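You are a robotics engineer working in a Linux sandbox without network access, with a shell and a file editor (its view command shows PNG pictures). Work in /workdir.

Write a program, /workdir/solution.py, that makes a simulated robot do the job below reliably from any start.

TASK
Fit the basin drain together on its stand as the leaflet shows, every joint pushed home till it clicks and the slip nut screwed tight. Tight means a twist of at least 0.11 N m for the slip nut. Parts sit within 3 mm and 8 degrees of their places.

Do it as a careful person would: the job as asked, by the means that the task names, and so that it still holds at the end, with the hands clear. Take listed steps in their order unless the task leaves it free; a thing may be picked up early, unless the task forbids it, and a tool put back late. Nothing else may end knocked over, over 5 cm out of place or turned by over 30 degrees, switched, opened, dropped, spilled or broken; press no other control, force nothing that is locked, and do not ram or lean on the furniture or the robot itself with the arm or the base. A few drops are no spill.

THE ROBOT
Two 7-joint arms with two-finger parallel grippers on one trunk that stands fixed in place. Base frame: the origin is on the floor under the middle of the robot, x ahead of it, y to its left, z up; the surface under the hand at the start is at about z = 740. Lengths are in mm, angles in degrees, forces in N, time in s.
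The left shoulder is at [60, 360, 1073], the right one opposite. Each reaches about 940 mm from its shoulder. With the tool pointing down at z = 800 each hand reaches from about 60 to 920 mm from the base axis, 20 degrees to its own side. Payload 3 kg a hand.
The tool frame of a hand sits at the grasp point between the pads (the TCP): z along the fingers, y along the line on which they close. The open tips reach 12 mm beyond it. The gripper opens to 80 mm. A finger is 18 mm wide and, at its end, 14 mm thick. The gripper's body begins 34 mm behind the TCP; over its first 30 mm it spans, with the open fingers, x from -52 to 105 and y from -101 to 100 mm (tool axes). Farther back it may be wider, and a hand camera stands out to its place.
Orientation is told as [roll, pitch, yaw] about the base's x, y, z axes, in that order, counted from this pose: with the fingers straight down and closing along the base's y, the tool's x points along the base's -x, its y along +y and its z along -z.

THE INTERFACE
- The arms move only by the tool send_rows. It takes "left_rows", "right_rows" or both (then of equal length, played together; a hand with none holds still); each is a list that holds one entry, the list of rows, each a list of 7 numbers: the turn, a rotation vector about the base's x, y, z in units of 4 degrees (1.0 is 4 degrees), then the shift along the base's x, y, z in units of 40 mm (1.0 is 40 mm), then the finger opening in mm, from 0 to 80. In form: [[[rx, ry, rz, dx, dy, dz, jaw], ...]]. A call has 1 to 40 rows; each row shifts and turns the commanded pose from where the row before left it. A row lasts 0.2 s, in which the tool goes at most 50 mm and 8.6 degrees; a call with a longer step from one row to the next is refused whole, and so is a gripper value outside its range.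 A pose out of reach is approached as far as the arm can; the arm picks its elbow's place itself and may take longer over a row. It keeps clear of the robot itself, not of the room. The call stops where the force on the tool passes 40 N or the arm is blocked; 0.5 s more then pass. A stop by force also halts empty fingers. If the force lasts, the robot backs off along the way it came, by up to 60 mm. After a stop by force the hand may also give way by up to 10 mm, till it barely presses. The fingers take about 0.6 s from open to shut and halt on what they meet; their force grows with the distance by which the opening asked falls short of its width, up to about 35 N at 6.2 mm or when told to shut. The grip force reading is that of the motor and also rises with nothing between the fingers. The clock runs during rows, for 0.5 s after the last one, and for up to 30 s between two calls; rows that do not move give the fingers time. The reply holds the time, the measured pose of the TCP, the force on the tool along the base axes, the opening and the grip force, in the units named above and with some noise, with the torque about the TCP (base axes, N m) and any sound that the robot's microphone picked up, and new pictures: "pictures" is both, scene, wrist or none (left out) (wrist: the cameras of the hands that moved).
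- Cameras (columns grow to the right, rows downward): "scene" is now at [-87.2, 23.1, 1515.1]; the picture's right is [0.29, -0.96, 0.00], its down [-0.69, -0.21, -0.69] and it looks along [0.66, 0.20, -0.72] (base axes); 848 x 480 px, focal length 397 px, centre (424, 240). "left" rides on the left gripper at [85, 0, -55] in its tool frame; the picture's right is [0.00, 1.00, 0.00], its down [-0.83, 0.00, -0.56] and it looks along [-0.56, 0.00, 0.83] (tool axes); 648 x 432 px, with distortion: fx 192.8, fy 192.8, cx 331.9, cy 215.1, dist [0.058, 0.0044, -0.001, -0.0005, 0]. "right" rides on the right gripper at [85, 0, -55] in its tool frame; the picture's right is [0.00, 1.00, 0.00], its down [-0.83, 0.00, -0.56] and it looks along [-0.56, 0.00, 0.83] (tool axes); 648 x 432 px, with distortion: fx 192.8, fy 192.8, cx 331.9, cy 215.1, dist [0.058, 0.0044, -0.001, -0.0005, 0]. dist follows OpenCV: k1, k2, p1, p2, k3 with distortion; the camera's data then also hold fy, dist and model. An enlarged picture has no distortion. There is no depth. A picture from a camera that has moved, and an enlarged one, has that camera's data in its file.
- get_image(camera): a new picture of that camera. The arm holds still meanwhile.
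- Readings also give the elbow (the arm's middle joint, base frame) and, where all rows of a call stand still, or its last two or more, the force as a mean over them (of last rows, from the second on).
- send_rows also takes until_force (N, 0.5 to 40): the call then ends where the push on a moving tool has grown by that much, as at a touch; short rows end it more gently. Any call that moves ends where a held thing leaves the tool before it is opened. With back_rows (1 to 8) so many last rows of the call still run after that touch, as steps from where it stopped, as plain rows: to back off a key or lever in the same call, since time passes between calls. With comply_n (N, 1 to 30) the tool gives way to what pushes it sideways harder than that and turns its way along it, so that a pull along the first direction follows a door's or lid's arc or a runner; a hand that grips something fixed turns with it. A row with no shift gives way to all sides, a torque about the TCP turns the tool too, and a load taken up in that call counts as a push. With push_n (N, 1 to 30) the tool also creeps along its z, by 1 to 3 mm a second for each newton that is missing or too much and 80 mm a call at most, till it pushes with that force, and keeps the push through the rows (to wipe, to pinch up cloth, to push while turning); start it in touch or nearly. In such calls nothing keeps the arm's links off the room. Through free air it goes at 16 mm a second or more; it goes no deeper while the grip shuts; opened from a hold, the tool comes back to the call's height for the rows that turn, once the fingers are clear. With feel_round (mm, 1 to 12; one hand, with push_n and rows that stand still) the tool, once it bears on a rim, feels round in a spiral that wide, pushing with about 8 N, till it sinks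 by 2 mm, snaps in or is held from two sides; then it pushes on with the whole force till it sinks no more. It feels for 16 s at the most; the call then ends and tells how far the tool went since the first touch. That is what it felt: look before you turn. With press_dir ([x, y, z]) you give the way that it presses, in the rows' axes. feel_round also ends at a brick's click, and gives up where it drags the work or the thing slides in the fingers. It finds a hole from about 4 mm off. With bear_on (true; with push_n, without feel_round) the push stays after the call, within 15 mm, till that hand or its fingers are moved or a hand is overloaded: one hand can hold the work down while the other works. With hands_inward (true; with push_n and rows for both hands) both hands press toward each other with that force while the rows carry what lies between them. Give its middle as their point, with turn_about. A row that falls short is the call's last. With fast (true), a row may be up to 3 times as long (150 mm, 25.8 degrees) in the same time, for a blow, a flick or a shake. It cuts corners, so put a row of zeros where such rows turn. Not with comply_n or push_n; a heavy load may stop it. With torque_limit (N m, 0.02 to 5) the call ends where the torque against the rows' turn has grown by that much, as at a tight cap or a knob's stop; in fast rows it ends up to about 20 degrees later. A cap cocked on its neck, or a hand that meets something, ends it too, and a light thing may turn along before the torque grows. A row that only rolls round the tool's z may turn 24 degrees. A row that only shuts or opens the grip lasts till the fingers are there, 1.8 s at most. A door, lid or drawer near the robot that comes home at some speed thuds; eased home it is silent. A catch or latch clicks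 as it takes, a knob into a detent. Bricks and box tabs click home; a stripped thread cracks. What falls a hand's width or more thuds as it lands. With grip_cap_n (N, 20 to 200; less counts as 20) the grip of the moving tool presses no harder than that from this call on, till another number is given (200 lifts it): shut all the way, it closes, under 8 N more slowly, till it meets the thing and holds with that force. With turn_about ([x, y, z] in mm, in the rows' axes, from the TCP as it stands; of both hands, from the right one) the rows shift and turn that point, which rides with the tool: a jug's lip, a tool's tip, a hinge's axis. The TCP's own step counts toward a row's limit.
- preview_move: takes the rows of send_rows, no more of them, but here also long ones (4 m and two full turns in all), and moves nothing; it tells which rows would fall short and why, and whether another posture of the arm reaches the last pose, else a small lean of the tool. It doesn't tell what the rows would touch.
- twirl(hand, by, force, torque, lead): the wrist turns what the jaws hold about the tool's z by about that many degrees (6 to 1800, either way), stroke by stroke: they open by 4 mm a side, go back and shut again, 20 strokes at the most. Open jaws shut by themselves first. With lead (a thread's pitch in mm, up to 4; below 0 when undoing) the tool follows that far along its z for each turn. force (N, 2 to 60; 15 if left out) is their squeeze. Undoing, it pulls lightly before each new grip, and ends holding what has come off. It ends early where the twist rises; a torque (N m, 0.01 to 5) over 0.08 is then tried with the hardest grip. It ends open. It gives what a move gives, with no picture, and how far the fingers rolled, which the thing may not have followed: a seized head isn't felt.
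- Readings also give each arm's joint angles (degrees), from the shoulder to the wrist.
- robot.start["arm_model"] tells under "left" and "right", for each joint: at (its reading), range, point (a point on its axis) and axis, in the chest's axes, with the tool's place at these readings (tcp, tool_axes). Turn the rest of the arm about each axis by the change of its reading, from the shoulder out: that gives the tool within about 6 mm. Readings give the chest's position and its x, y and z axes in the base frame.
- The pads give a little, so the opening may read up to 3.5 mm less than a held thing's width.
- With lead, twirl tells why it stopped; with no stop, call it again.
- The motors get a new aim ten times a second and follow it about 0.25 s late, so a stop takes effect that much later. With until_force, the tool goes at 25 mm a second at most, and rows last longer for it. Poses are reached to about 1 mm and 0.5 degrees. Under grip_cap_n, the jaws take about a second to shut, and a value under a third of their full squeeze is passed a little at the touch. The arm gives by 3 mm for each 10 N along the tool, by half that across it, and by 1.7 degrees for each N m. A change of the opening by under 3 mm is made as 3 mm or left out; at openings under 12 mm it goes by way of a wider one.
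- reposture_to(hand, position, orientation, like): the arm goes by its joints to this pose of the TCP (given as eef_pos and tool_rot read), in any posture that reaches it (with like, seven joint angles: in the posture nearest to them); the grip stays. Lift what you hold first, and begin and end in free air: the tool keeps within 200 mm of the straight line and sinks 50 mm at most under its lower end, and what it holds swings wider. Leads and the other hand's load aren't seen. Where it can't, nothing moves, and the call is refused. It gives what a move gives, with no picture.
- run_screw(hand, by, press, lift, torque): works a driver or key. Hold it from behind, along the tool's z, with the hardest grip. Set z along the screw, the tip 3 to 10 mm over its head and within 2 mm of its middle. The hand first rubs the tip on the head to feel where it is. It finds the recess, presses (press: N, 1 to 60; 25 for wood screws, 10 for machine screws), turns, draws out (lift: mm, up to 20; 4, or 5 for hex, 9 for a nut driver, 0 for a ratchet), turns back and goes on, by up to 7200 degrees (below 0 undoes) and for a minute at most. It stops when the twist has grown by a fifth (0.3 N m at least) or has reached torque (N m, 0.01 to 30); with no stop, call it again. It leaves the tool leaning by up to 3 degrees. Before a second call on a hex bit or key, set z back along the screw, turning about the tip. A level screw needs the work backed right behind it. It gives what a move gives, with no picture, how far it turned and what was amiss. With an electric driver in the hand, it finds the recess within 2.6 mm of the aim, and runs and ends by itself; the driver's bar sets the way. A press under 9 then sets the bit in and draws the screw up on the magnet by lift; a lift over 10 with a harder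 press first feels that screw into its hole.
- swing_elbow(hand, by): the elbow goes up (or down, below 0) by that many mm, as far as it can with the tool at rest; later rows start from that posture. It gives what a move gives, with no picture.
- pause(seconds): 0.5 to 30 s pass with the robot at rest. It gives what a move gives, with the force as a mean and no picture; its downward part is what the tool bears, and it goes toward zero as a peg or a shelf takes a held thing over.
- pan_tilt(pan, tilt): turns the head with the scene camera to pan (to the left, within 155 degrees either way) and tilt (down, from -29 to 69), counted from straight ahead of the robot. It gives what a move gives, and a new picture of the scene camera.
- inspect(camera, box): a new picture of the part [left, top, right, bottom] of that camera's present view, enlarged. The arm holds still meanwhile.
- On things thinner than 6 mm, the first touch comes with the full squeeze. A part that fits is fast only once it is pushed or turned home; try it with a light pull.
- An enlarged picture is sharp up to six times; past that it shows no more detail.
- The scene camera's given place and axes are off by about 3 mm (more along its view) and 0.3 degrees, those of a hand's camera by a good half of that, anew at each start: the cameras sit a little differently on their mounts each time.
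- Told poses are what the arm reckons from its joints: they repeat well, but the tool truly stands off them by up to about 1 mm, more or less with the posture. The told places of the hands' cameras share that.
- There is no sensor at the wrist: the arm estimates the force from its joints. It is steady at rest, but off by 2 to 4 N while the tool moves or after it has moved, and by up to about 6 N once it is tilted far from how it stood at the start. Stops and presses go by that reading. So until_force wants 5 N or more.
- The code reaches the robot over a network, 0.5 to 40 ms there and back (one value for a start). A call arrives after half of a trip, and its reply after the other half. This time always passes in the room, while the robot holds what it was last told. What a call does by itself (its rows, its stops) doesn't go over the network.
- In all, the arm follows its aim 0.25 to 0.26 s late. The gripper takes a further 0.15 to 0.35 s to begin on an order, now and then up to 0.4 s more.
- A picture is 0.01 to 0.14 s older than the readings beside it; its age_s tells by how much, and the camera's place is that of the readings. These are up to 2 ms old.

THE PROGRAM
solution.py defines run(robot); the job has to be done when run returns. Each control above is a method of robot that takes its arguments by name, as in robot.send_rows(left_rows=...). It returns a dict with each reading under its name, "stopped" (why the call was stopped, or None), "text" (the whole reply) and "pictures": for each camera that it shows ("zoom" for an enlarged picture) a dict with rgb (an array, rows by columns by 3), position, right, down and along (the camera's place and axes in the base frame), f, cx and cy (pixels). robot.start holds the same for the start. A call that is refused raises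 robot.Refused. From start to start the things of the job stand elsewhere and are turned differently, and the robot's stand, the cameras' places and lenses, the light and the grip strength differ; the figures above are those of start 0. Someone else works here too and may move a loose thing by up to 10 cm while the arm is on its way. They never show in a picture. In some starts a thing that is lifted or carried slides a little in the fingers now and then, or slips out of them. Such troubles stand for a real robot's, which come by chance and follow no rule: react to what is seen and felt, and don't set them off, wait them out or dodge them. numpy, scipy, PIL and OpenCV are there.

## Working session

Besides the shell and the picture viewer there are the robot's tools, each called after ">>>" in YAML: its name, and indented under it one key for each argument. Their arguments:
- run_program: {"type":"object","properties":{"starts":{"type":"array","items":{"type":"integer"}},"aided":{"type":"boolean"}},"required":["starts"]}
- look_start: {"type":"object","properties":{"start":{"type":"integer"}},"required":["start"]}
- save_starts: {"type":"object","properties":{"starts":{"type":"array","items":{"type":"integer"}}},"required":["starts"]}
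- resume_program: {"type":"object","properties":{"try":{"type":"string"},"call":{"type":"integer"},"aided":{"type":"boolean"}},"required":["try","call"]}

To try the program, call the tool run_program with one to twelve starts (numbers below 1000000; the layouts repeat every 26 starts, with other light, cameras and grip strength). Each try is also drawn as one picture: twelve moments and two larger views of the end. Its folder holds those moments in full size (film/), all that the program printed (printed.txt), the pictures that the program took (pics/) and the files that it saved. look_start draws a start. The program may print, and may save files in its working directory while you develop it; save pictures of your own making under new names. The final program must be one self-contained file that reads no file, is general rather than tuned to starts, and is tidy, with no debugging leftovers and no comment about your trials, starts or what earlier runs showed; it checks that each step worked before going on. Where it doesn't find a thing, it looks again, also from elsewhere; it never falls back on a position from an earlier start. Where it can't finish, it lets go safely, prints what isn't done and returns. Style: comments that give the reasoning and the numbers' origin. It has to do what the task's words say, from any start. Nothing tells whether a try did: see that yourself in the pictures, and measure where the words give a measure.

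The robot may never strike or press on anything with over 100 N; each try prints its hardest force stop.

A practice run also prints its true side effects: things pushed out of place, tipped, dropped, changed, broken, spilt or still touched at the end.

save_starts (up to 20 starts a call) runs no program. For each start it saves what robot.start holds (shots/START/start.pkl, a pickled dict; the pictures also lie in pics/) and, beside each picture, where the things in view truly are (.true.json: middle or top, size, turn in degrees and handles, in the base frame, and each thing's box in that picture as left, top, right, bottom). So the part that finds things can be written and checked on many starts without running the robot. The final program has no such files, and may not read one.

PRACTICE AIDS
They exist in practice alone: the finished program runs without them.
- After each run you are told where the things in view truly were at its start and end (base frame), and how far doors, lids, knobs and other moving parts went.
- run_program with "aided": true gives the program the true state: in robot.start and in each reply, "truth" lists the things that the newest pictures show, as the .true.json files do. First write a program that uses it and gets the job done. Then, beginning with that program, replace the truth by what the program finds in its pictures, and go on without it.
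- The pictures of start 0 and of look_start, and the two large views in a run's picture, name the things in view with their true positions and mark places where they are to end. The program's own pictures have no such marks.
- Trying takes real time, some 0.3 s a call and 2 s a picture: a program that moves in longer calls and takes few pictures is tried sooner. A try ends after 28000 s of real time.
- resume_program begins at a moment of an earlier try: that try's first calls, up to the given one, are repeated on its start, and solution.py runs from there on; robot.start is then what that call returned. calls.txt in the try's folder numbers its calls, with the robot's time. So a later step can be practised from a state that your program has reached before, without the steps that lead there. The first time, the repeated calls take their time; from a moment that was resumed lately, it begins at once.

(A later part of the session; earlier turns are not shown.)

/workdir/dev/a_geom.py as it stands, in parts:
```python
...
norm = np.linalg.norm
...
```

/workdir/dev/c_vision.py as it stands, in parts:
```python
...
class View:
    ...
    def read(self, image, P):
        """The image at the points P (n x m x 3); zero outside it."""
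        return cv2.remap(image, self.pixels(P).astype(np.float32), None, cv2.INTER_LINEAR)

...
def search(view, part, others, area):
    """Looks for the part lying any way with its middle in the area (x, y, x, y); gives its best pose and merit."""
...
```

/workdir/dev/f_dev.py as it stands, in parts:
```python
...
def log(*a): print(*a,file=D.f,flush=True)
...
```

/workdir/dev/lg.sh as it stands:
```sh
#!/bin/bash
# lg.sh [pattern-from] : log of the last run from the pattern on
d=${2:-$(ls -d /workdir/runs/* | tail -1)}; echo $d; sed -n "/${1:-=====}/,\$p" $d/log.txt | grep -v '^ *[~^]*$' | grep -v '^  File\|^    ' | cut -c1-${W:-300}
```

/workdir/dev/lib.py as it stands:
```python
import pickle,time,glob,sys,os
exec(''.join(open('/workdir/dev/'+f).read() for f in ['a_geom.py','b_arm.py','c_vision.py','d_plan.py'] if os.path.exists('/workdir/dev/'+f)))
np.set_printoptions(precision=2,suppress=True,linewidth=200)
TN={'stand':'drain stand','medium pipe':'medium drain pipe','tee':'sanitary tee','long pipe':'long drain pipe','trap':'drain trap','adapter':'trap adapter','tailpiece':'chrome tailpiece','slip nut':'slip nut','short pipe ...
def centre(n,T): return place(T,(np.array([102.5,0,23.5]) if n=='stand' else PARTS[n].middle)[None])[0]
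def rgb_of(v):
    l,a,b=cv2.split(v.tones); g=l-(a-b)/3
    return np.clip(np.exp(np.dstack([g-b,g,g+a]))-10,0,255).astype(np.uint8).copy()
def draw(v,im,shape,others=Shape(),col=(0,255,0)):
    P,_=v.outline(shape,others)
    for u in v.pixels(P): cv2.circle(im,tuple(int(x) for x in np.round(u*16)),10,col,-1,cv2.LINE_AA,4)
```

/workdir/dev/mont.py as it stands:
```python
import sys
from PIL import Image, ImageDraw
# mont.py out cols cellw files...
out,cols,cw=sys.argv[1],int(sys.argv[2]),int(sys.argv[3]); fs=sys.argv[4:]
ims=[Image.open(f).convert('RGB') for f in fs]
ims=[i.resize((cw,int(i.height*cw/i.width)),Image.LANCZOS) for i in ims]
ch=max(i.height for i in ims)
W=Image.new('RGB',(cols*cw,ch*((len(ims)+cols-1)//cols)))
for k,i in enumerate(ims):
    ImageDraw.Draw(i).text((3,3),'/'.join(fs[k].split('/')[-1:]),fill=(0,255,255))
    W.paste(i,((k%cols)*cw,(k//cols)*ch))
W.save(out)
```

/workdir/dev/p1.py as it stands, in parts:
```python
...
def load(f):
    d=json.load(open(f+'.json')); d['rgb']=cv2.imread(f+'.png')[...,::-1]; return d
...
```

```bash
cd /workdir/dev; python3 -c "
import pickle
t=pickle.load(open('../runs/023_start37/truths.pkl','rb'))
for k in sorted(t):
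    if k<70:
        print(k,[(n[:6],[int(c) for c in t[k][n]['centre']],t[k][n]['yaw']) for n in ('long drain pipe','sanitary tee') if n in t[k]])
"; python3 mont.py /tmp/m.png 2 800 ../runs/023_start37/film/04_84s.png ../runs/023_start37/film/05_102s.png ../runs/023_start37/film/06_127s.png ../runs/023_start37/v031.jpg
```

```text
4 [('long d', [632, 9, 764], 22.0), ('sanita', [707, 574, 768], 109.0)]
5 [('long d', [632, 9, 764], 22.0), ('sanita', [707, 574, 768], 109.0)]
9 [('long d', [632, 9, 764], 22.0), ('sanita', [707, 574, 768], 109.0)]
15 [('long d', [632, 9, 764], 22.0), ('sanita', [707, 574, 768], 109.0)]
17 [('long d', [632, 9, 764], 22.0), ('sanita', [707, 574, 768], 109.0)]
19 [('long d', [632, 9, 764], 22.0), ('sanita', [707, 574, 768], 109.0)]
30 [('long d', [632, 9, 764], 22.0), ('sanita', [707, 574, 768], 109.0)]
31 [('long d', [632, 9, 764], 22.0), ('sanita', [707, 574, 768], 109.0)]
35 [('long d', [632, 9, 764], 22.0), ('sanita', [707, 574, 768], 109.0)]
40 [('long d', [632, 9, 764], 22.0), ('sanita', [707, 574, 808], 108.0)]
44 [('long d', [632, 9, 764], 22.0), ('sanita', [736, -25, 838], 120.0)]
55 [('long d', [632, 9, 764], 22.0), ('sanita', [735, -26, 795], 120.0)]
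62 [('long d', [301, 29, 24], -55.0), ('sanita', [701, -63, 795], 99.0)]
63 [('long d', [301, 29, 24], -55.0), ('sanita', [701, -63, 795], 99.0)]
67 [('long d', [301, 29, 24], -55.0), ('sanita', [701, -63, 795], 99.0)]
```

View /tmp/m.png

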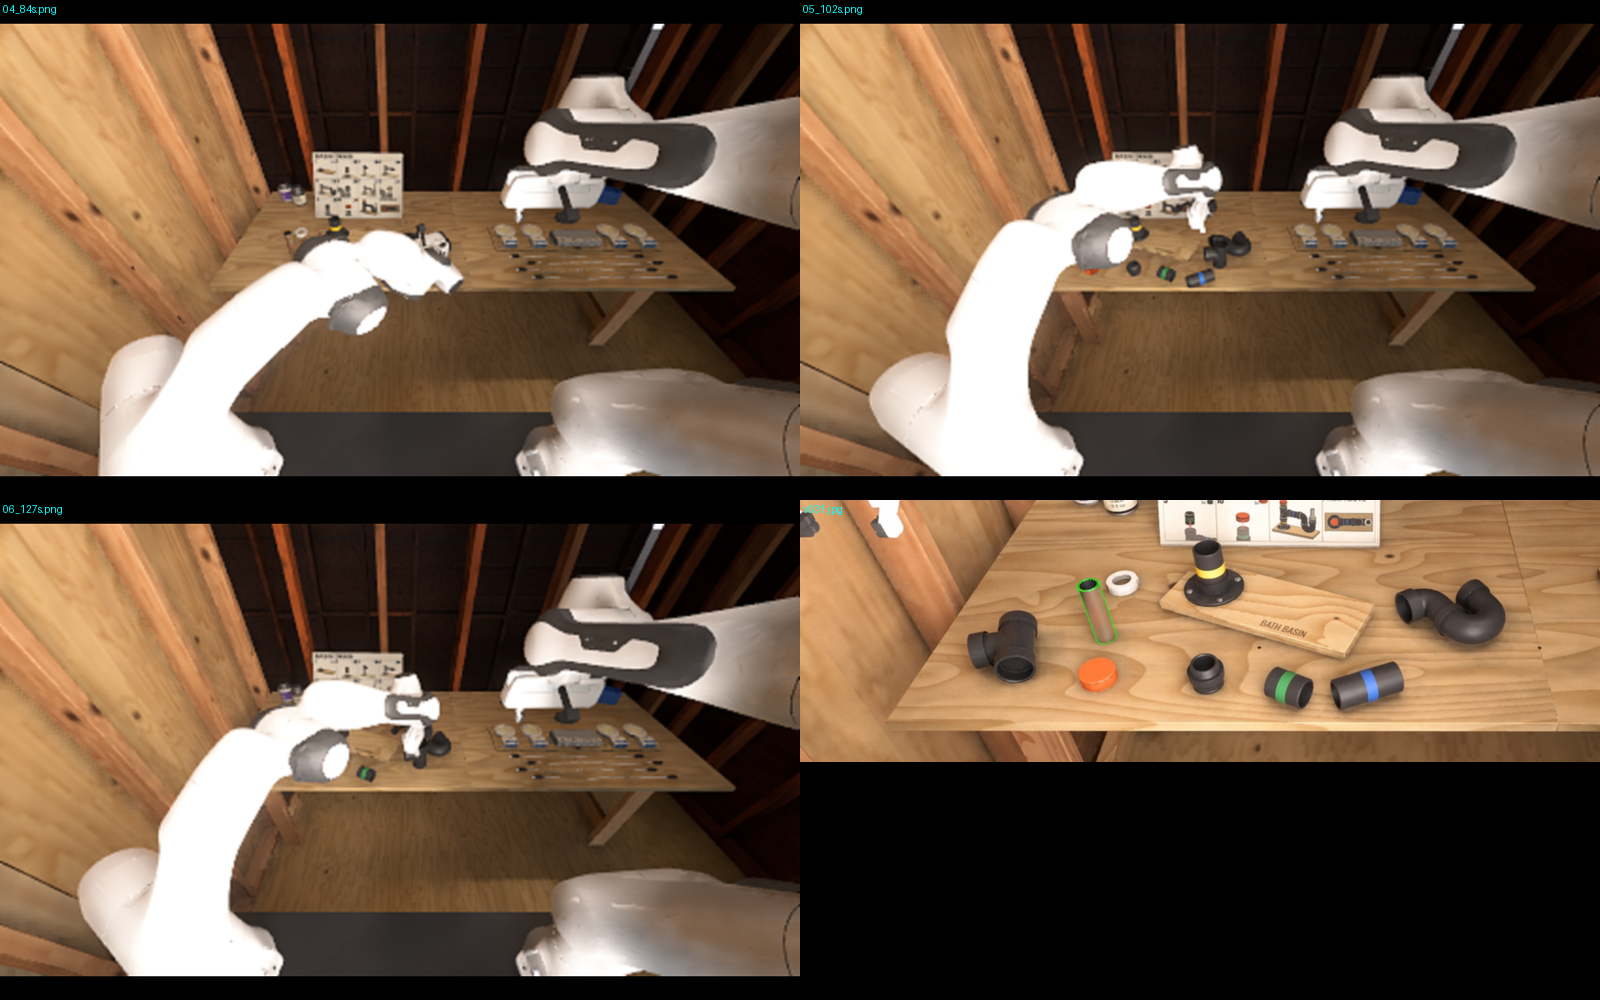

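```bash
cd /workdir/dev; cat > st1.py <<'E'
import re,sys,glob,numpy as np
np.set_printoptions(precision=1,suppress=True,linewidth=200)
for d in sys.argv[1:]:
    L=open(d+'/log.txt').read().split('\n'); name=''; touch=None
    def pos(l): return np.array(re.search(r'\[([-\d\. ]+)\] \[([-\d\. ]+)\] F',l).group(1).split(),float)
    def rot(l): return np.array(re.search(r'\[([-\d\. ]+)\] \[([-\d\. ]+)\] F',l).group(2).split(),float)
    for i,l in enumerate(L):
        if l.startswith('====='): name=l[6:].split(' call')[0]
        if "{'until_force': 6}" in l: touch=l; feel=False; n=0
        if 'feel_round' in l: feel=True
        if touch and "'push_n'" in l and 'snap' in l: n=re.search(r"'push_n': (\d+)",l).group(1)
        if touch and ("{'push_n': 1}" in l or "{'until_force': 8}" in l):
            print(d[-7:],'%-11s'%name,'feel' if feel else '    ',n,pos(l)-pos(touch),rot(touch),rot(l)-rot(touch)); touch=None
E
python3 st1.py ../runs/022* ../runs/023*; python3 -c "
import pickle
t=pickle.load(open('../runs/023_start37/truths.pkl','rb')); print(t[4]['sanitary tee'])"
```

```text
start18 medium pipe feel 30 [ -0.9  -0.4 -16.2] [ -1.7  75.1 -92.5] [1.2 0.7 1.2]
start18 tee              30 [-0.6  0.  -2.9] [  0.4   1.  178.5] [-0.1  0.2  0. ]
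start18 long pipe   feel 30 [ 1.6 22.3  0.7] [-45.6   1.   89.6] [ 0.1  0.  -1. ]
start18 trap             18 [0.9 6.3 0.1] [-82.5   0.5  89.3] [ 0.  -0.1 -0.2]
start18 adapter          18 [-0.1 -0.6 -1.9] [-0.7 -1.1 59.8] [ 0.3  0.  -0.1]
start18 short pipe  feel 18 [  5.7  -2.  -15.3] [   0.4  -45.2 -105.9] [ 0.4 -0.3  2.4]
start18 cap              18 [ 0.1 -0.3 -1.6] [  0.2  -0.4 -46.1] [ 0.3  0.2 -0.1]
_start4 medium pipe feel 18 [ -0.3   0.2 -15.9] [  3.2  75.6 -99.7] [-0.8  0.8  0.1]
start27 medium pipe feel 30 [ -0.9  -0.4 -16.3] [  1.1  74.9 -83.3] [-0.8  0.6  0.1]
start27 tee              30 [ 0.4 -0.5 -1.3] [ 0.3 -0.3 20.6] [ 0.1 -0.5  0. ]
start27 long pipe   feel 30 [-1.3 20.2 -0.8] [ 48.9  20.7 -62.2] [-0.9 -0.4 -0.5]
start27 trap             30 [-4.4 29.2  0.9] [-67.6  -0.2  97.1] [0.2 0.3 0.1]
start27 adapter     feel 18 [ -0.1  -0.1 -15. ] [   0.    -0.1 -142.7] [ 0.1 -0.6 -0.5]
start27 short pipe       30 [-0.6  0.3 -5. ] [  0.9 -74.4 -98.3] [ 1.1 -0.2 -1.2]
start27 cap              18 [ 0.2 -0.2 -1.4] [-0.1 13.7  8.5] [ 0.2 -0.1  0. ]
start30 medium pipe feel 30 [ -0.8  -1.2 -17.5] [   1.6   76.6 -101.2] [-2.2 -0.3 -1.9]
start30 tee              30 [ 0.3  0.3 -1.4] [   0.   -15.4 -117.9] [ 0.2  0.5 -0.3]
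start30 long pipe   feel 18 [-2.9 17.8  0.9] [-15.5 -13.9  95.7] [-0.5  1.1 -0.1]
start30 trap        feel 30 [ 1.2 22.9  0.2] [-68.    5.7  78.1] [-0.9 -0.3 -1.8]
start30 adapter          18 [ 0.1 -0.3 -2.3] [-0.1 -0.6 62.1] [0.2 0.1 0. ]
start36 medium pipe      18 [ 0.2  0.6 -1.7] [  2.1  75.8 -95.1] [-0.7  0.3 -0.5]
start36 tee              30 [ 0.2 -0.1 -1.9] [  0.6  -0.3 -67.8] [ 0.3 -0.1  0.1]
start36 long pipe        0 [ 2.7  7.8 -3.6] [-33.  -23.7  96.9] [ 0.4  0.6 -0.6]
start36 long pipe   feel 0 [-0.8  0.9 -0.3] [-30.   -9.   87.9] [0. 0. 0.]
start36 long pipe   feel 30 [ 3.2 24.6  0.5] [-45.   -7.1  90.7] [ 0.   0.2 -0.6]
start37 medium pipe      30 [-0.4  0.8 -1.7] [  0.4 -15.   -7.3] [-0.2 -0.4  0.3]
start37 tee         feel 30 [ -3.6   0.  -14.1] [  0.4 -14.5  37.9] [-0.4 -1.4 -0.1]
start40 medium pipe feel 30 [ -1.4   0.5 -17.3] [  -1.3   75.5 -119.1] [-0.3  0.3 -0.1]
start40 tee              30 [-0.3 -0.1 -1.3] [ -0.8   0.1 -87.7] [ 0.2 -0.2  0. ]
start49 medium pipe      30 [ 0.  -0.2 -1.1] [  0.5  74.7 -96.8] [0.  0.3 0.2]
start49 tee              30 [ 0.4  0.4 -1.2] [   0.2   -0.1 -156.8] [-0.1  0.1  0. ]
start49 long pipe        30 [ 0.  11.5 -1. ] [-31.  -11.5 105.3] [ 0.  -0.1 -0.4]
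start49 trap        feel 30 [-0.3 20.8 -1.6] [-105.    -5.5   80.2] [ 3.6  2.5 -2.1]
start49 adapter     feel 0 [-2.7  2.1 -6.3] [  0.3 -15.2 -36.7] [-0.8 -0.2  0.8]
start49 adapter          30 [ 1.7  0.3 -3.9] [  0.1  -9.8 -38.7] [-0.2 -0.4  0.1]
start49 tailpiece        0 [ 0.2  0.1 -1.7] [ -0.4  14.6 156.2] [0.1 0.  0. ]
start49 tailpiece        0 [ 0.2 -0.4 -2.8] [ -0.3  15.1 157.2] [0.1 0.  0.1]
start49 tailpiece        0 [ 0.   0.1 -1.1] [ -0.3  15.1 157.3] [ 0.  -0.1  0. ]
start49 tailpiece        0 [ 0.1 -0.4 -0.4] [ -0.1  15.8 157.3] [-0.3  0.2 -0.1]
start49 tailpiece        0 [ 0.5 -0.3 -2.5] [ -0.6  16.  156.9] [0.1 0.  0. ]
start49 tailpiece        0 [ 0.4 -0.3 -1.3] [ -0.5  16.5 156.6] [0.  0.4 0. ]
start49 tailpiece        0 [ 0.2  0.1 -0.7] [ -0.4  17.4 156.7] [0.1 0.  0.1]
start49 tailpiece   feel 0 [ 0.1  6.6 -1.2] [ -0.1  15.8 156.6] [ 0.5  0.6 -0.6]
{'name': 'sanitary tee', 'centre': [707.0, 574.0, 768.0], 'size': [90.0, 57.0, 110.0], 'yaw': 109.0, 'tilt': 90, 'foot_top_z': [740.0, 797.0]}
```

```bash
cd /workdir/dev; W=260 ./lg.sh "===== trap" ../runs/023_start49 | grep -v "repo " | sed -n 14,75p | sed 's/ | stan.*//'
```

```text
settle stand v120 e0.63 moved [ 1.4 -1.1 -1.2] [0.1 0.2 0.2] [767.  184.8 762.1] err[ 0.  -0.2 -0.9] yaw-82.4
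  121 send l t198  [753.9 285.6 998.1] [ -0.1   0.2 -52.5] F [-0.3 -0.3  1.2] w77.0  
  122 send l t201 {'until_force': 14} [754.  285.4 930.3] [ -0.1   0.2 -52.6] F [-0.3 -0.7  0.7] w77.0  trap [384, -280, 1141] y91.0 t98
  123 send l t203  [754.3 285.7 930.3] [ -0.2   0.2 -52.5] F [-0.4 -0.5  0.5] w57.0  
  124 send l t206 {'until_force': 20} [732.8 219.9 928.7] [ -0.2   0.2 -52.2] F [0.3 2.2 0.2] w57.0  trap [384, -280, 1141] y91.0 t98
settle stand v128 e0.70 moved [-1.9 -0.9  1. ] [-0.   0.   0.9] [745.3 118.4 764.5] err[-0.7 -1.6  1.5] yaw-81.4
  129 send r t216  [747.1  46.3 891.5] [-97.9  -1.2  90.6] F [ 2.4 -1.5 -1.4] w54.8  
settle trap v130 e0.48 moved [ 0.6 -0.  -0.6] [-1.6 -0.3  3.2] [770.3 -16.5 842.7] err[-3.7  1.5 -1.3] yaw-78.3
settle trap v130 e0.28 moved [-0.9 -2.5  0.3] [ 1.6 -0.  -2.8] [781.4   4.8 843.1] err[ 7.4 22.8 -0.9] yaw-54.6
settle trap v130 e0.31 moved [ 2.2  0.7 -0.7] [-0.3  1.9 -0.2] [771.6  -0.5 841.1] err[-2.4 17.5 -2.9] yaw-66.8
settle trap v130 e0.28 moved [ 2.1 -2.4 -0. ] [ 1.9 -0.1 -0.4] [757.2  -6.6 837.7] err[-16.8  11.4  -6.3] yaw-81.9
settle trap v130 e0.27 moved [-0.1 -2.2 -0.8] [ 0.5  0.6 -0.9] [737.1  -8.2 836.4] err[-36.9   9.8  -7.6] yaw-97.3
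settle trap v130 e0.27 moved [0.3 2.1 0.5] [ 0.3  0.1 -1.3] [721.3  -0.1 835.8] err[-52.7  17.9  -8.2] yaw-112.6
settle trap v130 e0.26 moved [ 5.1 -0.9  2.5] [ 1.   2.2 -2.2] [796.1   6.5 845.6] err[22.1 24.5  1.6] yaw-53.9
settle trap v130 e0.33 moved [1.4 1.2 2. ] [0.3 2.  2. ] [783.3   1.7 844.3] err[ 9.3 19.7  0.3] yaw-64.6
settle trap v130 e0.33 moved [ 2.4  1.2 -0.3] [-1.1 -1.6 -4.3] [763.6  -6.2 842.8] err[-10.4  11.8  -1.2] yaw-85.9
settle trap v130 e0.29 moved [ 2.8 -3.2 -0.6] [-1.5  1.4 -3.3] [746.3 -10.6 840.6] err[-27.7   7.4  -3.4] yaw-99.7
settle trap v130 e0.41 moved [-0.3 -4.2 -2.6] [-2.5  0.9 -3.2] [727.9  -8.  837.5] err[-46.1  10.   -6.5] yaw-114.5
settle trap v130 e0.25 moved [-5.5 -2.5 -0.4] [ 0.6 -0.5 -0.9] [799.    5.6 846.6] err[25.  23.6  2.6] yaw-52.7
settle trap v130 e0.32 moved [-4.6 -2.5  0.8] [1.2 0.  3.8] [790.9  -0.1 844.5] err[16.9 17.9  0.5] yaw-62.9
settle trap v130 e0.37 moved [-2.  -4.1  1.4] [ 0.5  0.  -0.6] [772.4  -9.5 843.6] err[-1.6  8.5 -0.4] yaw-82.2
settle trap v130 e0.29 moved [-3.6 -2.   0.9] [ 0.6 -0.6  1.4] [757.3  -8.1 840.5] err[-16.7   9.9  -3.5] yaw-95.0
settle trap v130 e0.45 moved [-3.2 -4.  -0.5] [ 0.5  1.  -1.7] [736.4  -5.6 837.7] err[-37.6  12.4  -6.3] yaw-113.1
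settle trap v130 e0.29 moved [ 0.6 -2.2 -0.5] [1.3 0.4 2.5] [788.2  -0.9 842.2] err[14.2 17.1 -1.8] yaw-49.4
settle trap v130 e0.44 moved [ 0.4 -5.4  0.8] [ 0.7  0.2 -1.8] [769.5 -16.6 842.1] err[-4.5  1.4 -1.9] yaw-68.5
settle trap v130 e0.33 moved [ 1.  -4.2  0.2] [0.7 0.3 0.5] [756.8 -19.4 839. ] err[-17.2  -1.4  -5. ] yaw-81.1
settle trap v130 e0.31 moved [ 3.4 -3.9  1.2] [ 0.6  0.8 -4. ] [736.8 -19.3 838.2] err[-37.2  -1.3  -5.8] yaw-100.5
settle trap v130 e0.36 moved [ 1.4 -0.8 -0.7] [-0.9 -0.   1.7] [726.1 -15.4 835.6] err[-47.9   2.6  -8.4] yaw-109.6
settle trap v130 e0.32 moved [1.  0.1 1.5] [ 2.9  0.1 -4.4] [791.6  -2.6 844. ] err[17.6 15.4  0. ] yaw-56.3
settle trap v130 e0.82 moved [ 4.9 -0.7  0.6] [-2.1  6.7 -4.9] [774.8 -15.2 843.9] err[ 0.8  2.8 -0.1] yaw-71.3
settle trap v130 e0.48 moved [ 0.6 -0.  -0.6] [-1.6 -0.3  3.2] [770.3 -16.5 842.7] err[-3.7  1.5 -1.3] yaw-78.3
settle trap v130 e0.39 moved [ 1.3 -4.3 -0.1] [-1.   0.7 -4.9] [743.5 -20.8 840.1] err[-30.5  -2.8  -3.9] yaw-101.3
settle trap v130 e0.38 moved [-1.6 -0.3 -0.1] [-0.5  1.1  0.6] [730.6 -14.  837.6] err[-43.4   4.   -6.4] yaw-110.8
settle trap v130 e0.26 moved [-4.1 -5.3 -0. ] [1.1 0.2 2.5] [803.4  -4.  845.8] err[29.4 14.   1.8] yaw-49.4
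settle trap v130 e0.44 moved [-5.5 -0.4 -1. ] [-0.6 -0.4 -2.3] [783.2 -12.7 844.8] err[9.2 5.3 0.8] yaw-69.0
settle trap v130 e0.77 moved [-7.1  1.  -1.1] [-3.1  6.   8.9] [774.4 -15.2 843.9] err[ 0.4  2.8 -0.1] yaw-72.5
settle trap v130 e0.38 moved [-4.5 -3.1 -1.5] [ 0.9 -0.2  4.3] [759.6 -19.2 837.6] err[-14.4  -1.2  -6.4] yaw-92.1
settle trap v130 e0.27 moved [-2.7 -2.6 -0.7] [-0.7  0.4  0.5] [739.9 -16.4 838.4] err[-34.1   1.6  -5.6] yaw-110.8
settle trap v130 e0.40 moved [1.7 1.3 1.8] [ 0.9  1.8 -2.1] [783.5 -11.3 843.6] err[ 9.5  6.7 -0.4] yaw-53.8
settle trap v130 e0.42 moved [1.6 2.2 0.7] [0.  1.4 0.5] [772.4 -18.3 841.9] err[-1.6 -0.3 -2.1] yaw-66.2
settle trap v130 e0.30 moved [ 4.2  3.2 -0.2] [-0.6 -0.2 -3. ] [756.3 -23.7 840.1] err[-17.7  -5.7  -3.9] yaw-84.5
settle trap v130 e0.39 moved [ 3.8 -0.2 -1.1] [ 1.2  1.2 -4.4] [736.4 -24.9 835. ] err[-37.6  -6.9  -9. ] yaw-100.9
settle trap v130 e0.55 moved [-0.8 -2.4 -0.6] [-0.7 -0.1 -0.6] [721.4 -25.9 835.3] err[-52.6  -7.9  -8.7] yaw-111.9
settle trap v130 e0.31 moved [1.7 4.1 0.2] [ 1.8  0.6 -4.9] [791.3 -10.  843.3] err[17.3  8.  -0.7] yaw-56.8
settle trap v130 e0.42 moved [3.  3.8 1.1] [-0.   3.3 -3.4] [777.6 -18.5 843. ] err[ 3.6 -0.5 -1. ] yaw-70.0
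settle trap v130 e0.34 moved [ 2.3  2.4 -0.1] [ 0.1  0.2 -2.8] [764.1 -23.7 840.7] err[-9.9 -5.7 -3.3] yaw-84.4
settle trap v130 e0.35 moved [ 0.3 -0.1 -0.3] [ 1.3 -0.7  1.8] [752.1 -25.6 836.8] err[-21.9  -7.6  -7.2] yaw-94.6
settle trap v130 e0.46 moved [-0.7  1.8 -0.2] [0.9 0.2 1.4] [733.4 -21.  835.5] err[-40.6  -3.   -8.5] yaw-109.9
settle trap v130 e0.25 moved [-0.3 -1.1  0.3] [ 3.6 -0.  -0.5] [804.5 -10.2 843.5] err[30.5  7.8 -0.5] yaw-52.4
settle trap v130 e0.28 moved [-3.5  0.1 -0.5] [-0.5  1.3  1.3] [788.2 -20.4 844.1] err[14.2 -2.4  0.1] yaw-65.4
settle trap v130 e0.27 moved [-4.8 -0.6 -0.4] [-1.3  0.2  3. ] [774.2 -26.9 843.6] err[ 0.2 -8.9 -0.4] yaw-78.6
settle trap v130 e0.33 moved [-2.7  1.8 -0.4] [0.1 0.6 1.9] [758.  -24.9 839.6] err[-16.   -6.9  -4.4] yaw-94.5
settle trap v130 e0.30 moved [ 1.6  0.  -0.8] [ 0.9  0.6 -0.3] [743.3 -21.8 836.4] err[-30.7  -3.8  -7.6] yaw-111.7
  131 send r t219  [743.1  47.3 888.6] [-103.9   -4.9   80.6] F [ 2.3 -2.1 -1.7] w54.8  
settle trap v132 e0.83 moved [-0.2 -0.2 -0.3] [-0.2  0.9  1.1] [765.1 -16.1 840. ] err[ 2.1  1.9 -0. ] yaw-80.7
  133 send r t220  [740.8  62.9 888.7] [-105.2   -5.4   80.2] F [ 2.7 -2.7 -1.8] w54.8  
  134 send r t220  [740.8  62.8 888.3] [-105.1   -5.5   79.7] F [ 2.7 -2.  -2.3] w54.8  
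  135 send r t221  [740.8  62.9 889.1] [-104.7   -5.2   80.2] F [ 2.7 -2.1 -1.8] w54.8  
  136 send r t223 {'until_force': 6} [740.2  72.1 889. ] [-105.    -5.5   80.2] F [ 2.  -4.2 -1.5] w54.8 ['stopped in row 7 (right hand): FORCE'] trap [761, 7, 841] y46.0 t90
  137 send r t240 {'push_n': 8, 'feel_round': 5} [742.6  79.6 887.7] [-101.7   -2.6   77.8] F [ 3.  -6.5 -3.1] w54.8 ['the right tool went since the first touch: [2.2, 7.2, -1.4]'] trap [756, 12, 841] y-159.0 t89
  138 send r t242 {'push_n': 18} [741.2  94.  887.4] [-101.4   -3.6   78.1] F [  4.2 -15.3  -2.1] w54.8  trap [758, 27, 839] y-168.0 t90
  139 send r t244 {'push_n': 30} [742.6 103.  887. ] [-101.6   -3.4   77.3] F [  3.4 -28.3  -2.6] w54.8 ['heard: snap'] trap [759, 36, 839] y-171.0 t90
```

```bash
cd /workdir/dev; W=260 ./lg.sh "===== adapter" ../runs/023_start49 | grep -v "repo " | awk '/^settle/{if($3==p)next; p=$3} {print}' | sed -n 1,48p | sed 's/ | stan.*//'
```

```text
../runs/023_start49
===== adapter call 151 cpu 35
search tailpiece m0.47 [662.6 532.8 795. ] err[-3.4 -1.2 -0. ] 0.3s
survey sho 0.77 cap 0.85 sta 0.64 ada 0.83 lea 0.75 sli 0.86 tai 0.47 bias [3.7 3.7 0. ] wall 728
plan adapter ('left', 'cost 0.7', 'hold', array([-0.7, -0.4, 36.9]), 'z', array([ 0.2,  0.1, -1. ]), 'q', array([ -7.,  20.,  -4., 132., -15.,  14.,  33.]), None) 0.1s
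  156 send l t272  [ 449.8  480.1 1170.1] [ 0.2  0.  -0.2] F [ 0.1 -0.9 -0.4] w73.0  
search adapter m0.84 [646.3 472.6 762.3] err[ 1.3 -0.4 -0.7] 0.4s
  160 send l t277  [629.5 462.5 845.2] [ -0.2 -15.1  29.9] F [-1.8 -1.2 -0.8] w73.0  
  161 send l t280 {'until_force': 14} [645.4 472.  776.2] [ -0.2 -15.1  29.9] F [-0.3 -1.   0.2] w73.0  adap [645, 473, 763] y-90.0 t0
  162 send l t282  [645.3 471.9 776.2] [  0.  -14.8  29.8] F [-0.1 -0.7  0.1] w54.0  
  163 send l t283  [644.8 472.5 815.6] [  0.  -14.8  29.8] F [-1.2 -1.8 -1.4] w54.0  
settle adapter v164 e0.78 moved [ 0.1 -0.7  0. ] [-0.2  0.2  0. ] [646.  472.6 801.8] err[ 1.  -0.4 -0.2] yaw0.0
settle stand v168 e0.50 moved [ 4.   1.  -2.6] [ 0.   0.1 -2. ] [763.6 174.4 760.8] err[ 2.6 -2.6 -2.2] yaw-83.4
  169 send l t290  [779.4  36.  922.5] [  0.3 -15.1 -36.6] F [-0.9 -1.1 -0.3] w53.8  
settle adapter v170 e0.80 moved [-0.2  0.2 -1.5] [-0.1 -0.   0. ] [779.9  35.2 907.2] err[-0.1 -0.8  0.2] yaw-66.3
  171 send l t292  [778.7  36.1 908.5] [ -0.1 -14.7 -36.5] F [-0.6 -0.8 -0.3] w53.8  
  172 send l t292  [780.   36.3 909.4] [  0.2 -15.  -36.5] F [-0.4 -0.9 -0.3] w53.8  
  173 send l t293  [780.1  35.1 909.2] [  0.3 -15.1 -36.6] F [-0.4 -1.7 -0.5] w53.8  
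  174 send l t295 {'until_force': 6} [779.9  35.7 902.1] [  0.3 -15.2 -36.7] F [0.  1.8 0. ] w53.8 ['stopped in row 7 (left hand): FORCE'] adap [780, 36, 887] y-151.0 t0
  175 send l t299 {'push_n': 8, 'feel_round': 5} [777.2  37.8 895.8] [ -0.5 -15.3 -35.9] F [-0.1  0.5  1.9] w53.6 ['the left tool went since the first touch: [-2.5, 1.8, -5.9]', 'stopped in row 5 (left hand): it sank and bears again, or is held from two sides'
  176 send l t301 {'push_n': 1} [777.2  37.8 895.8] [ -0.5 -15.4 -35.9] F [ 0.  -0.1  2. ] w53.6  adap [778, 37, 881] y-150.0 t6
TROUBLE 176 the adapter did not go home
  177 send l t302  [777.4  37.7 923.3] [ -0.5 -15.3 -35.9] F [ 0.3 -1.  -1.3] w53.6  
search tailpiece m0.47 [665.  532.8 794.9] err[-1.  -1.2 -0.1] 0.3s
survey sho 0.77 cap 0.84 sta 0.65 lea 0.71 sli 0.86 tai 0.47 bias [5.6 3.4 0. ] wall 727
settle stand v185 e0.49 moved [ 1.  -0.1 -2.8] [ 0.   0.  -0.3] [764.1 174.3 760.6] err[ 3.1 -2.7 -2.4] yaw-83.7
  186 send l t314  [779.2  34.6 924.1] [ -0.1 -15.1 -38.7] F [ 1.  -0.6 -0.7] w52.6  
settle adapter v187 e0.79 moved [ 2.5 -1.6  0.4] [-3.  -4.4 -0.1] [780.4  33.3 909. ] err[ 0.4 -0.7  0. ] yaw-68.8
  188 send l t315  [780.3  34.9 923.9] [ -0.2  -9.5 -38.6] F [ 0.4 -1.7 -0.4] w52.6  
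settle adapter v189 e0.80 moved [-0.1  0.2 -0.4] [-0.1  0.2  0.1] [780.4  34.8 908.3] err[ 0.4 -0.2 -0.7] yaw-68.3
  190 send l t316  [779.5  34.9 908.8] [ -0.2  -9.5 -38.6] F [ 0.2 -0.8 -0.3] w52.6  
  191 send l t319 {'until_force': 6} [778.5  35.8 889.7] [  0.1  -9.8 -38.7] F [-0.9  0.3  1. ] w52.6 ['stopped in row 12 (left hand): FORCE'] adap [779, 36, 875] y-144.0 t0
  192 send l t321 {'push_n': 18} [780.1  35.  887.4] [  0.  -10.2 -38.6] F [-3.5  2.5 17.1] w52.6  adap [780, 35, 873] y-144.0 t3
  193 send l t323 {'push_n': 30} [780.4  36.2 885.5] [  0.  -10.6 -38.5] F [-10.7   7.7  29.4] w52.8 ['heard: snap'] adap [780, 36, 872] y-144.0 t4
  194 send l t325 {'push_n': 1} [780.2  36.1 885.8] [ -0.1 -10.2 -38.6] F [1.3 1.8 1.3] w52.8  adap [780, 36, 872] y-144.0 t4
  195 send l t327  [779.1  34.5 885. ] [  0.1 -10.  -38.7] F [-0.6 -0.8 -0.5] w68.8  
  196 send l t328  [771.8  40.3 933.3] [  0.1 -10.  -38.7] F [-0.5 -2.1 -1.4] w68.8  
===== tailpiece call 196 cpu 40
search tailpiece m0.46 [665.1 532.9 794.9] err[-0.9 -1.1 -0.1] 0.3s
survey sho 0.77 cap 0.85 sta 0.65 lea 0.71 sli 0.86 tai 0.46 bias [5.6 3.4 0. ] wall 727
plan tailpiece ('left', 'cost 0.0', 'hold', array([ 0.7,  0.2, 42.9]), 'z', array([-0.2, -0.1, -1. ]), 'q', array([-16.,  36.,  -0.,  87.,  -0.,  72.,  -1.]), None) 0.3s
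  201 send l t336  [ 450.   480.  1170.3] [ 0.  -0.2 -0.1] F [-0.4 -0.9  0.1] w51.6  
search tailpiece m0.67 [666.4 533.9 794.8] err[ 0.4 -0.1 -0.2] 0.1s
  205 send l t340  [683.6 538.4 905.9] [ 0.  14.9 15.3] F [ 0.2 -0.4 -0.1] w51.6  
  206 send l t344 {'until_force': 14} [667.6 533.9 837.1] [ 0.  15.1 14.8] F [-1.  -0.2 -0.5] w51.6  tail [666, 534, 795] y-83.0 t0
  207 send l t345  [667.6 533.6 837.1] [ 0.  15.1 14.8] F [-1.1 -0.1 -0.5] w31.6  
  208 send l t346  [667.3 533.4 876.7] [ 0.  15.1 14.8] F [-0.6 -0.6 -1.2] w31.6  
settle tailpiece v209 e0.62 moved [ 0.4 -0.4 -0.7] [ 0.5 -0.1  0.3] [666.5 533.3 833.7] err[ 0.5 -0.7 -1.3] yaw0.3
```

```bash
cd /workdir/dev; cat > st2.py <<'E'
import re,sys,glob,numpy as np
np.set_printoptions(precision=1,suppress=True,linewidth=200)
for d in sys.argv[1:]:
    L=open(d+'/log.txt').read().split('\n'); name=''; prev=None
    def vals(l): return [np.array(g.split(),float) for g in re.search(r'\[([-\d\. ]+)\] \[([-\d\. ]+)\] F \[([-\d\. ]+)\]',l).groups()]
    for i,l in enumerate(L):
        if l.startswith('====='): name=l[6:].split(' call')[0]
        if ("'push_n': 18" in l or "'push_n': 30" in l) and name not in('trap','long pipe'):
            p,r,F=vals(l); p0,r0,F0=vals(L[i-1]); sh=np.array([60,360 if ' l t' in l else -360,0]); u=(p-sh)*[1,1,0]; R=np.linalg.norm(u); u/=R; v=np.cross([0,0,1],u)
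            print(d[-7:],'%-11s'%name,l.split()[2],'R%.0f'%R,'rot',r,'F rad/tan/z',np.array([F@u,F@v,F[2]]),'d',np.array([(p-p0)@u,(p-p0)@v,p[2]-p0[2]]),'snap' if 'snap' in l else '',re.search(r' t(\d+) \| stan',l).group(1))
E
python3 st2.py ../runs/022_start18 ../runs/023*
```

```text
start18 medium pipe l R675 rot [ -1.8  75.8 -92.4] F rad/tan/z [-5.9  2.  17.5] d [ 0.6 -0.  -0.5]  180
start18 medium pipe l R675 rot [ -0.7  76.  -91.5] F rad/tan/z [-12.    2.8  28.7] d [-0.3  0.3 -1.4] snap 180
start18 tee         l R675 rot [  0.2   1.4 178.5] F rad/tan/z [ 0.6 -0.6 16.6] d [ 1.4 -0.  -1.2]  0
start18 tee         l R676 rot [  0.3   1.9 178.5] F rad/tan/z [-2.  -0.2 29.5] d [ 0.8  0.1 -2.5] snap 0
start18 adapter     l R740 rot [-0.3 -1.2 59.8] F rad/tan/z [-4.1 -0.4 16.3] d [ 0.6 -0.5 -2.3] snap 0
start18 short pipe  l R684 rot [   0.7  -45.6 -103.5] F rad/tan/z [ 0.5  1.2 16.5] d [ 0.3  0.4 -1.4] snap 180
start18 cap         l R682 rot [  0.3  -0.4 -46.2] F rad/tan/z [-4.9 -0.9 17.6] d [ 0.1 -0.2 -1.6] snap 0
start27 medium pipe l R685 rot [  0.3  75.5 -83.2] F rad/tan/z [-6.2 -2.2 17. ] d [ 0.1 -0.1 -0.4]  1
start27 medium pipe l R685 rot [  0.2  75.6 -83.3] F rad/tan/z [-11.6  -1.4  31.3] d [-0.2  0.7 -1.1] snap 0
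start27 tee         l R688 rot [ 0.4 -0.4 20.5] F rad/tan/z [-3.  -1.6 17.3] d [ 0.9 -0.4 -0.5]  0
start27 tee         l R688 rot [ 0.5 -0.8 20.5] F rad/tan/z [-12.1  -1.8  28.2] d [-0.4 -0.1 -0.8] snap 0
start27 adapter     l R741 rot [   0.    -0.6 -143.1] F rad/tan/z [-4.6  1.2 17.4] d [ 0.2 -0.4 -2.1] snap 2
start27 short pipe  l R673 rot [  1.9 -74.6 -99.4] F rad/tan/z [-0.9 -1.9 17.3] d [ 0.   0.1 -0.4]  0
start27 short pipe  l R673 rot [  1.9 -74.7 -99.5] F rad/tan/z [-1.8 -0.9 27. ] d [-0.6  0.2 -4.6] snap 0
start27 cap         l R675 rot [ 0.  13.4  8.5] F rad/tan/z [ 0.   0.  16.9] d [ 0.2 -0.1 -1.4] snap 0
start30 medium pipe l R686 rot [  -1.9   76.1 -104.4] F rad/tan/z [-4.2 -1.8 16.6] d [ 0.1  0.  -0.3]  179
start30 medium pipe l R686 rot [  -0.6   76.5 -103.1] F rad/tan/z [-7.7 -3.5 27.6] d [-0.4  0.6 -1.1] snap 180
start30 tee         l R686 rot [   0.   -15.1 -118.2] F rad/tan/z [-2.2  0.6 16.7] d [ 0.6  0.3 -0.6]  0
start30 tee         l R686 rot [   0.2  -14.9 -118.3] F rad/tan/z [-11.2   1.9  27.9] d [ 0.1  0.4 -1.1] snap 0
start30 adapter     l R762 rot [ 0.  -0.6 62.2] F rad/tan/z [-3.2 -2.3 18. ] d [ 0.4 -0.2 -2.7] snap 1
start36 medium pipe l R721 rot [  1.2  76.1 -95.7] F rad/tan/z [-8.7  2.  18.1] d [ 0.3  0.6 -1.7] snap 180
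start36 tee         l R723 rot [  0.7  -0.3 -67.8] F rad/tan/z [-2.2  2.4 16.6] d [ 0.3 -0.1 -0.4]  0
start36 tee         l R723 rot [  0.8  -0.4 -67.8] F rad/tan/z [-9.8  2.4 28.5] d [ 0.   0.  -1.5] snap 0
start37 medium pipe l R815 rot [  0.4 -15.3  -7.3] F rad/tan/z [-6.2 -0.3 17.9] d [ 0.9 -0.1 -0.6]  1
start37 medium pipe l R813 rot [  0.1 -16.1  -7.1] F rad/tan/z [-15.3  -0.   27.6] d [-1.3  0.9 -1.2] snap 0
start37 tee         l R813 rot [  0.1 -15.5  37.5] F rad/tan/z [-2.1 -0.3 17.1] d [ 0.3  0.2 -1.5]  1
start37 tee         l R814 rot [  0.  -16.   37.6] F rad/tan/z [-1.1  4.8 29.5] d [ 1.   2.  -0.7] snap 0
start40 medium pipe l R768 rot [  -2.3   75.7 -119.9] F rad/tan/z [-4.  -0.6 18.9] d [ 0.4 -0.4 -0.3]  180
start40 medium pipe l R768 rot [  -0.8   76.  -118.4] F rad/tan/z [-8.5 -1.  30.3] d [-0.3 -0.1 -1. ] snap 180
start40 tee         l R769 rot [ -0.8   0.1 -87.7] F rad/tan/z [-5.5 -1.6 17.5] d [ 0.2 -0.2 -0.3]  0
start40 tee         l R769 rot [ -0.7   0.  -87.7] F rad/tan/z [-8.9 -3.  29.6] d [-0.5  0.1 -1.1] snap 0
start49 medium pipe l R700 rot [  0.7  75.  -96.5] F rad/tan/z [-8.2 -3.6 16.9] d [ 0.8 -0.2 -0.2]  0
start49 medium pipe l R699 rot [  0.6  75.  -96.5] F rad/tan/z [-14.2  -3.5  29.7] d [-0.6 -0.2 -0.9] snap 0
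start49 tee         l R699 rot [   0.1   -0.1 -156.8] F rad/tan/z [-3.4  0.3 17.8] d [ 1.1  0.1 -0.2]  0
start49 tee         l R699 rot [   0.     0.  -156.8] F rad/tan/z [-8.   0.3 29.5] d [-0.7  0.1 -0.9] snap 0
start49 adapter     l R790 rot [  0.  -10.2 -38.6] F rad/tan/z [-4.2  0.8 17.1] d [ 1.8 -0.1 -2.3]  3
start49 adapter     l R790 rot [  0.  -10.6 -38.5] F rad/tan/z [-12.9   2.6  29.4] d [-0.2  1.2 -1.9] snap 4
```

```bash
cd /workdir/runs/023_start36; ls pics | head -8; cat pics/$(ls pics | grep json | sed -n 8p); echo; cd /workdir/dev; cat t_survey.py; cat t_kin.py; cat both.sh; du -sh ../runs; df -h /workdir | tail -1
```

```text
000_left.json
000_left.png
000_right.json
000_right.png
000_scene.json
000_scene.png
003_scene.json
003_scene.png
{"position": [482.0, 450.8, 839.9], "right": [-0.8328, 0.5535, 0.0026], "down": [0.363, 0.5426, 0.7576], "along": [0.418, 0.6318, -0.6528], "f": 493.0, "cx": 324.7, "cy": 25.7, "age_s": 0.045}
from lib import *
ims=[]
for s in map(int,sys.argv[1:]):
    d=pickle.load(open(f'../runs/010_start{s}/survey.pkl','rb')); th={t['name']:t for t in d['start']['truth']}
    t0=time.time(); v=View(d['zooms']); known={}; out=[]; im=rgb_of(v)
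    for n in ['medium pipe','long pipe','short pipe','cap','trap','stand','tee','adapter','leaflet','slip nut','tailpiece']:
        t1=time.time(); others=sum((PARTS[k].shape.at(T) for k,T in known.items()),Shape())
        T,m=search(v,PARTS[n],others,(500,-260,1120 if n=='leaflet' else 980,780))
        if T is None: out.append(n+' NONE'); continue
        known[n]=T; e=centre(n,T)-th[TN[n]]['centre'] if TN[n] in th else T[:3,3]
        out.append('%s %.2f(%d,%d,%d)%.0fs'%(n[:4],m,*np.round(e),time.time()-t1)+('y%.1f'%(heading(T[:3,0])-th[TN[n]]['yaw']) if n=='stand' else ''))
        draw(v,im,PARTS[n].shape.at(T),others)
    print(s,' '.join(out)); ims.append(im[:478,:1450])
cv2.imwrite('m.png',np.vstack(ims[:4]))
from t_plan import *
import resource,warnings; warnings.simplefilter('ignore')
exec(open('e_job.py').read())
class Fake:
    class Refused(Exception): pass
    def __init__(s,st):
        s.start=st; s.now=dict(st); chest=pose(np.array(st['chest axes']).T,st['chest position']); s.A={h:Arm(st['arm_model'][h],chest) for h in HANDS}; s.n=0; s.job=None; s.want=50; s.turned=0
    def set(s,h,q):
        T=s.A[h].chain(np.array(q)[None])[0][0]; s.now[h+'_joint angles']=list(q); s.now[h+'_eef_pos']=T[:3,3]
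        s.now[h+'_tool_rot']=Rotation.from_matrix(T[:3,:3]@TOOL_DOWN).as_euler('xyz',degrees=True); s.n+=1
        return {**s.now,'stopped':None,'text':'snap'}
    def reposture_to(s,hand,position,orientation,like): return s.set(hand,like)
    def send_rows(s,turn_about=(0,0,0),torque_limit=None,**k):
        h='left' if 'left_rows' in k else 'right'; rows=np.array(k[h+'_rows'][0]); q=np.array(s.now[h+'_joint angles'],float); T=s.A[h].chain(q[None])[0][0]
        s.now[h+'_grip_width']=rows[-1,6] or s.want; ab=T[:3,:3].T@np.array(turn_about,float)
        if torque_limit:
            s.turned+=1
            if s.turned>2: return {**s.set(h,q),'stopped':'torque'}
        for r in rows:
            T=moved(turn(r[:3]*4,1,T[:3,3]+T[:3,:3]@ab)@T,r[3:6]*40); Q,ok=s.A[h].solve(T[None],q); q=Q[0]
        if not ok[0]: OUT.append('(unreached)')
        return s.set(h,q)
OUT=[]
def wrap(cls,name,after):
    old=getattr(cls,name) if isinstance(cls,type) else cls[name]
    def new(*a,**k):
        r=old(*a,**k); after(r,*a,**k); return r
    if isinstance(cls,type): setattr(cls,name,new)
    else: cls[name]=new
wrap(globals(),'plan_pick',lambda p,arms,rooms,n,T,*a: OUT.append('%s:%s'%(n[:3],'%s%.1f%s'%(p[0][0],p[4],'' if p[3] is None else '>') if p else 'NONE')))
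wrap(Job,'draw_stand',lambda r,j,by: norm(by)>20 and OUT.append('d%.0f'%norm(by)))
wrap(globals(),'plan_drag',lambda p,*a: OUT.append('drag:%s'%((p[0],p[2].round().tolist()) if p else 'NONE',)))
wrap(globals(),'plan_strokes',lambda p,*a: OUT.append('str:%s'%('%s%d'%(p[0][0],p[2]) if p else 'NONE')))
class KJob(Job):
    def survey(s):
        for h in HANDS: s.park(h)
    def see_part(s,*a): pass
    def see_stand(s,*a,**k): pass
    def see_hold(s): return False
    def see_nut(s,h): return 6.5*(s.robot.turned>0)
    def grip(s,h,w): s.robot.want=w-1; Job.grip(s,h,w)
def trial(s,change=None):
    st,at=layout(s); r=Fake(st); j=KJob(r); OUT.clear(); t0=time.time()
    if change: change(at)
    for h in HANDS: j.park(h)
    j.at=at; j.wall={1:830,21:778}.get(s,731); j.front=min(place(T,PARTS[n].skin)[:,0].min() for n,T in at.items()); j.stand_home=at['stand']
    for n in [*list(JOINTS)[:7],'tighten',*list(JOINTS)[7:]]:
        tr=j.persist(j.tighten if n=='tighten' else functools.partial(j.fit,n),tries=1)
        if tr:
            OUT.append('<<%s>>'%tr); j.load=None; j.at.pop(n,None); j.back_away()
            if n!='tighten': j.attach(n,NUT_LOOSE if n=='slip nut' else JOINTS[n].seat)
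    print(s,' '.join(OUT),'slid%.0f'%norm(gap(j.stand_home,j.at['stand'])[0]),'%d calls %.0fs %dMB'%(r.n,time.time()-t0,resource.getrusage(0).ru_maxrss/1024),flush=True)
if __name__=='__main__':
    for s in map(int,sys.argv[1:]): trial(s)
#!/bin/bash
export OMP_NUM_THREADS=1; f=$1; shift; l=${@:-$(seq 0 25)}; echo $l | tr ' ' '\n' | xargs -P2 -n1 python3 $f 2>&1 | grep -v "^ \|^Traceback" | sort -n | cut -c1-260
573M	../runs
/dev/vda        252G  2.1G   80G   3% /
```

```bash
cd /workdir/dev; cat > cases.py <<'E'
# collect see_part cases from old-format runs
from lib import *
import re,json
from PIL import Image
def pic(d,n):
    f=glob.glob(d+'/pics/%03d_*.json'%n)[0]; p=json.load(open(f)); p['rgb']=np.array(Image.open(f[:-4]+'png').convert('RGB')); return p
if __name__=='__main__':
  cases=[]
  for d in sorted(glob.glob('../runs/02[23]_*')):
    L=open(d+'/log.txt').read().split('\n'); st=None
    for i,l in enumerate(L):
        if l.startswith('====='):
            n=int(l.split('call ')[1].split()[0]); f=d+'/state_%d.pkl'%n
            st=pickle.load(open(f,'rb'))[0] if os.path.exists(f) else None
        if l.startswith('search') and ' repo ' in L[i-1] and not L[i+1].startswith(('search','survey')) and st:
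            name=l[7:].split(' m0')[0].split(' m-')[0]; p=L[i-1].split(); n=int(p[0])+1; hand={'l':'left','r':'right'}[p[2]]; w=float(re.search(r' w([\d.]+)',L[i-1]).group(1))
            if name not in st['at']: continue
            cases.append(dict(d=d,n=n,name=name,hand=hand,w=w,at=st['at'],fitted=st['fitted'],mount=st['mounts'][hand],was=l))
  pickle.dump(cases,open('cases.pkl','wb')); print(len(cases))
E
python3 cases.py; ls ../runs/023_start36/pics | grep -v 000_ | sed -n 1,12p | tr '\n' ' '
```

```text
88
003_scene.json 003_scene.png 004_zoom.json 004_zoom.png 005_zoom.json 005_zoom.png 010_zoom.json 010_zoom.png 017_zoom.json 017_zoom.png 022_zoom.json 022_zoom.png 
```

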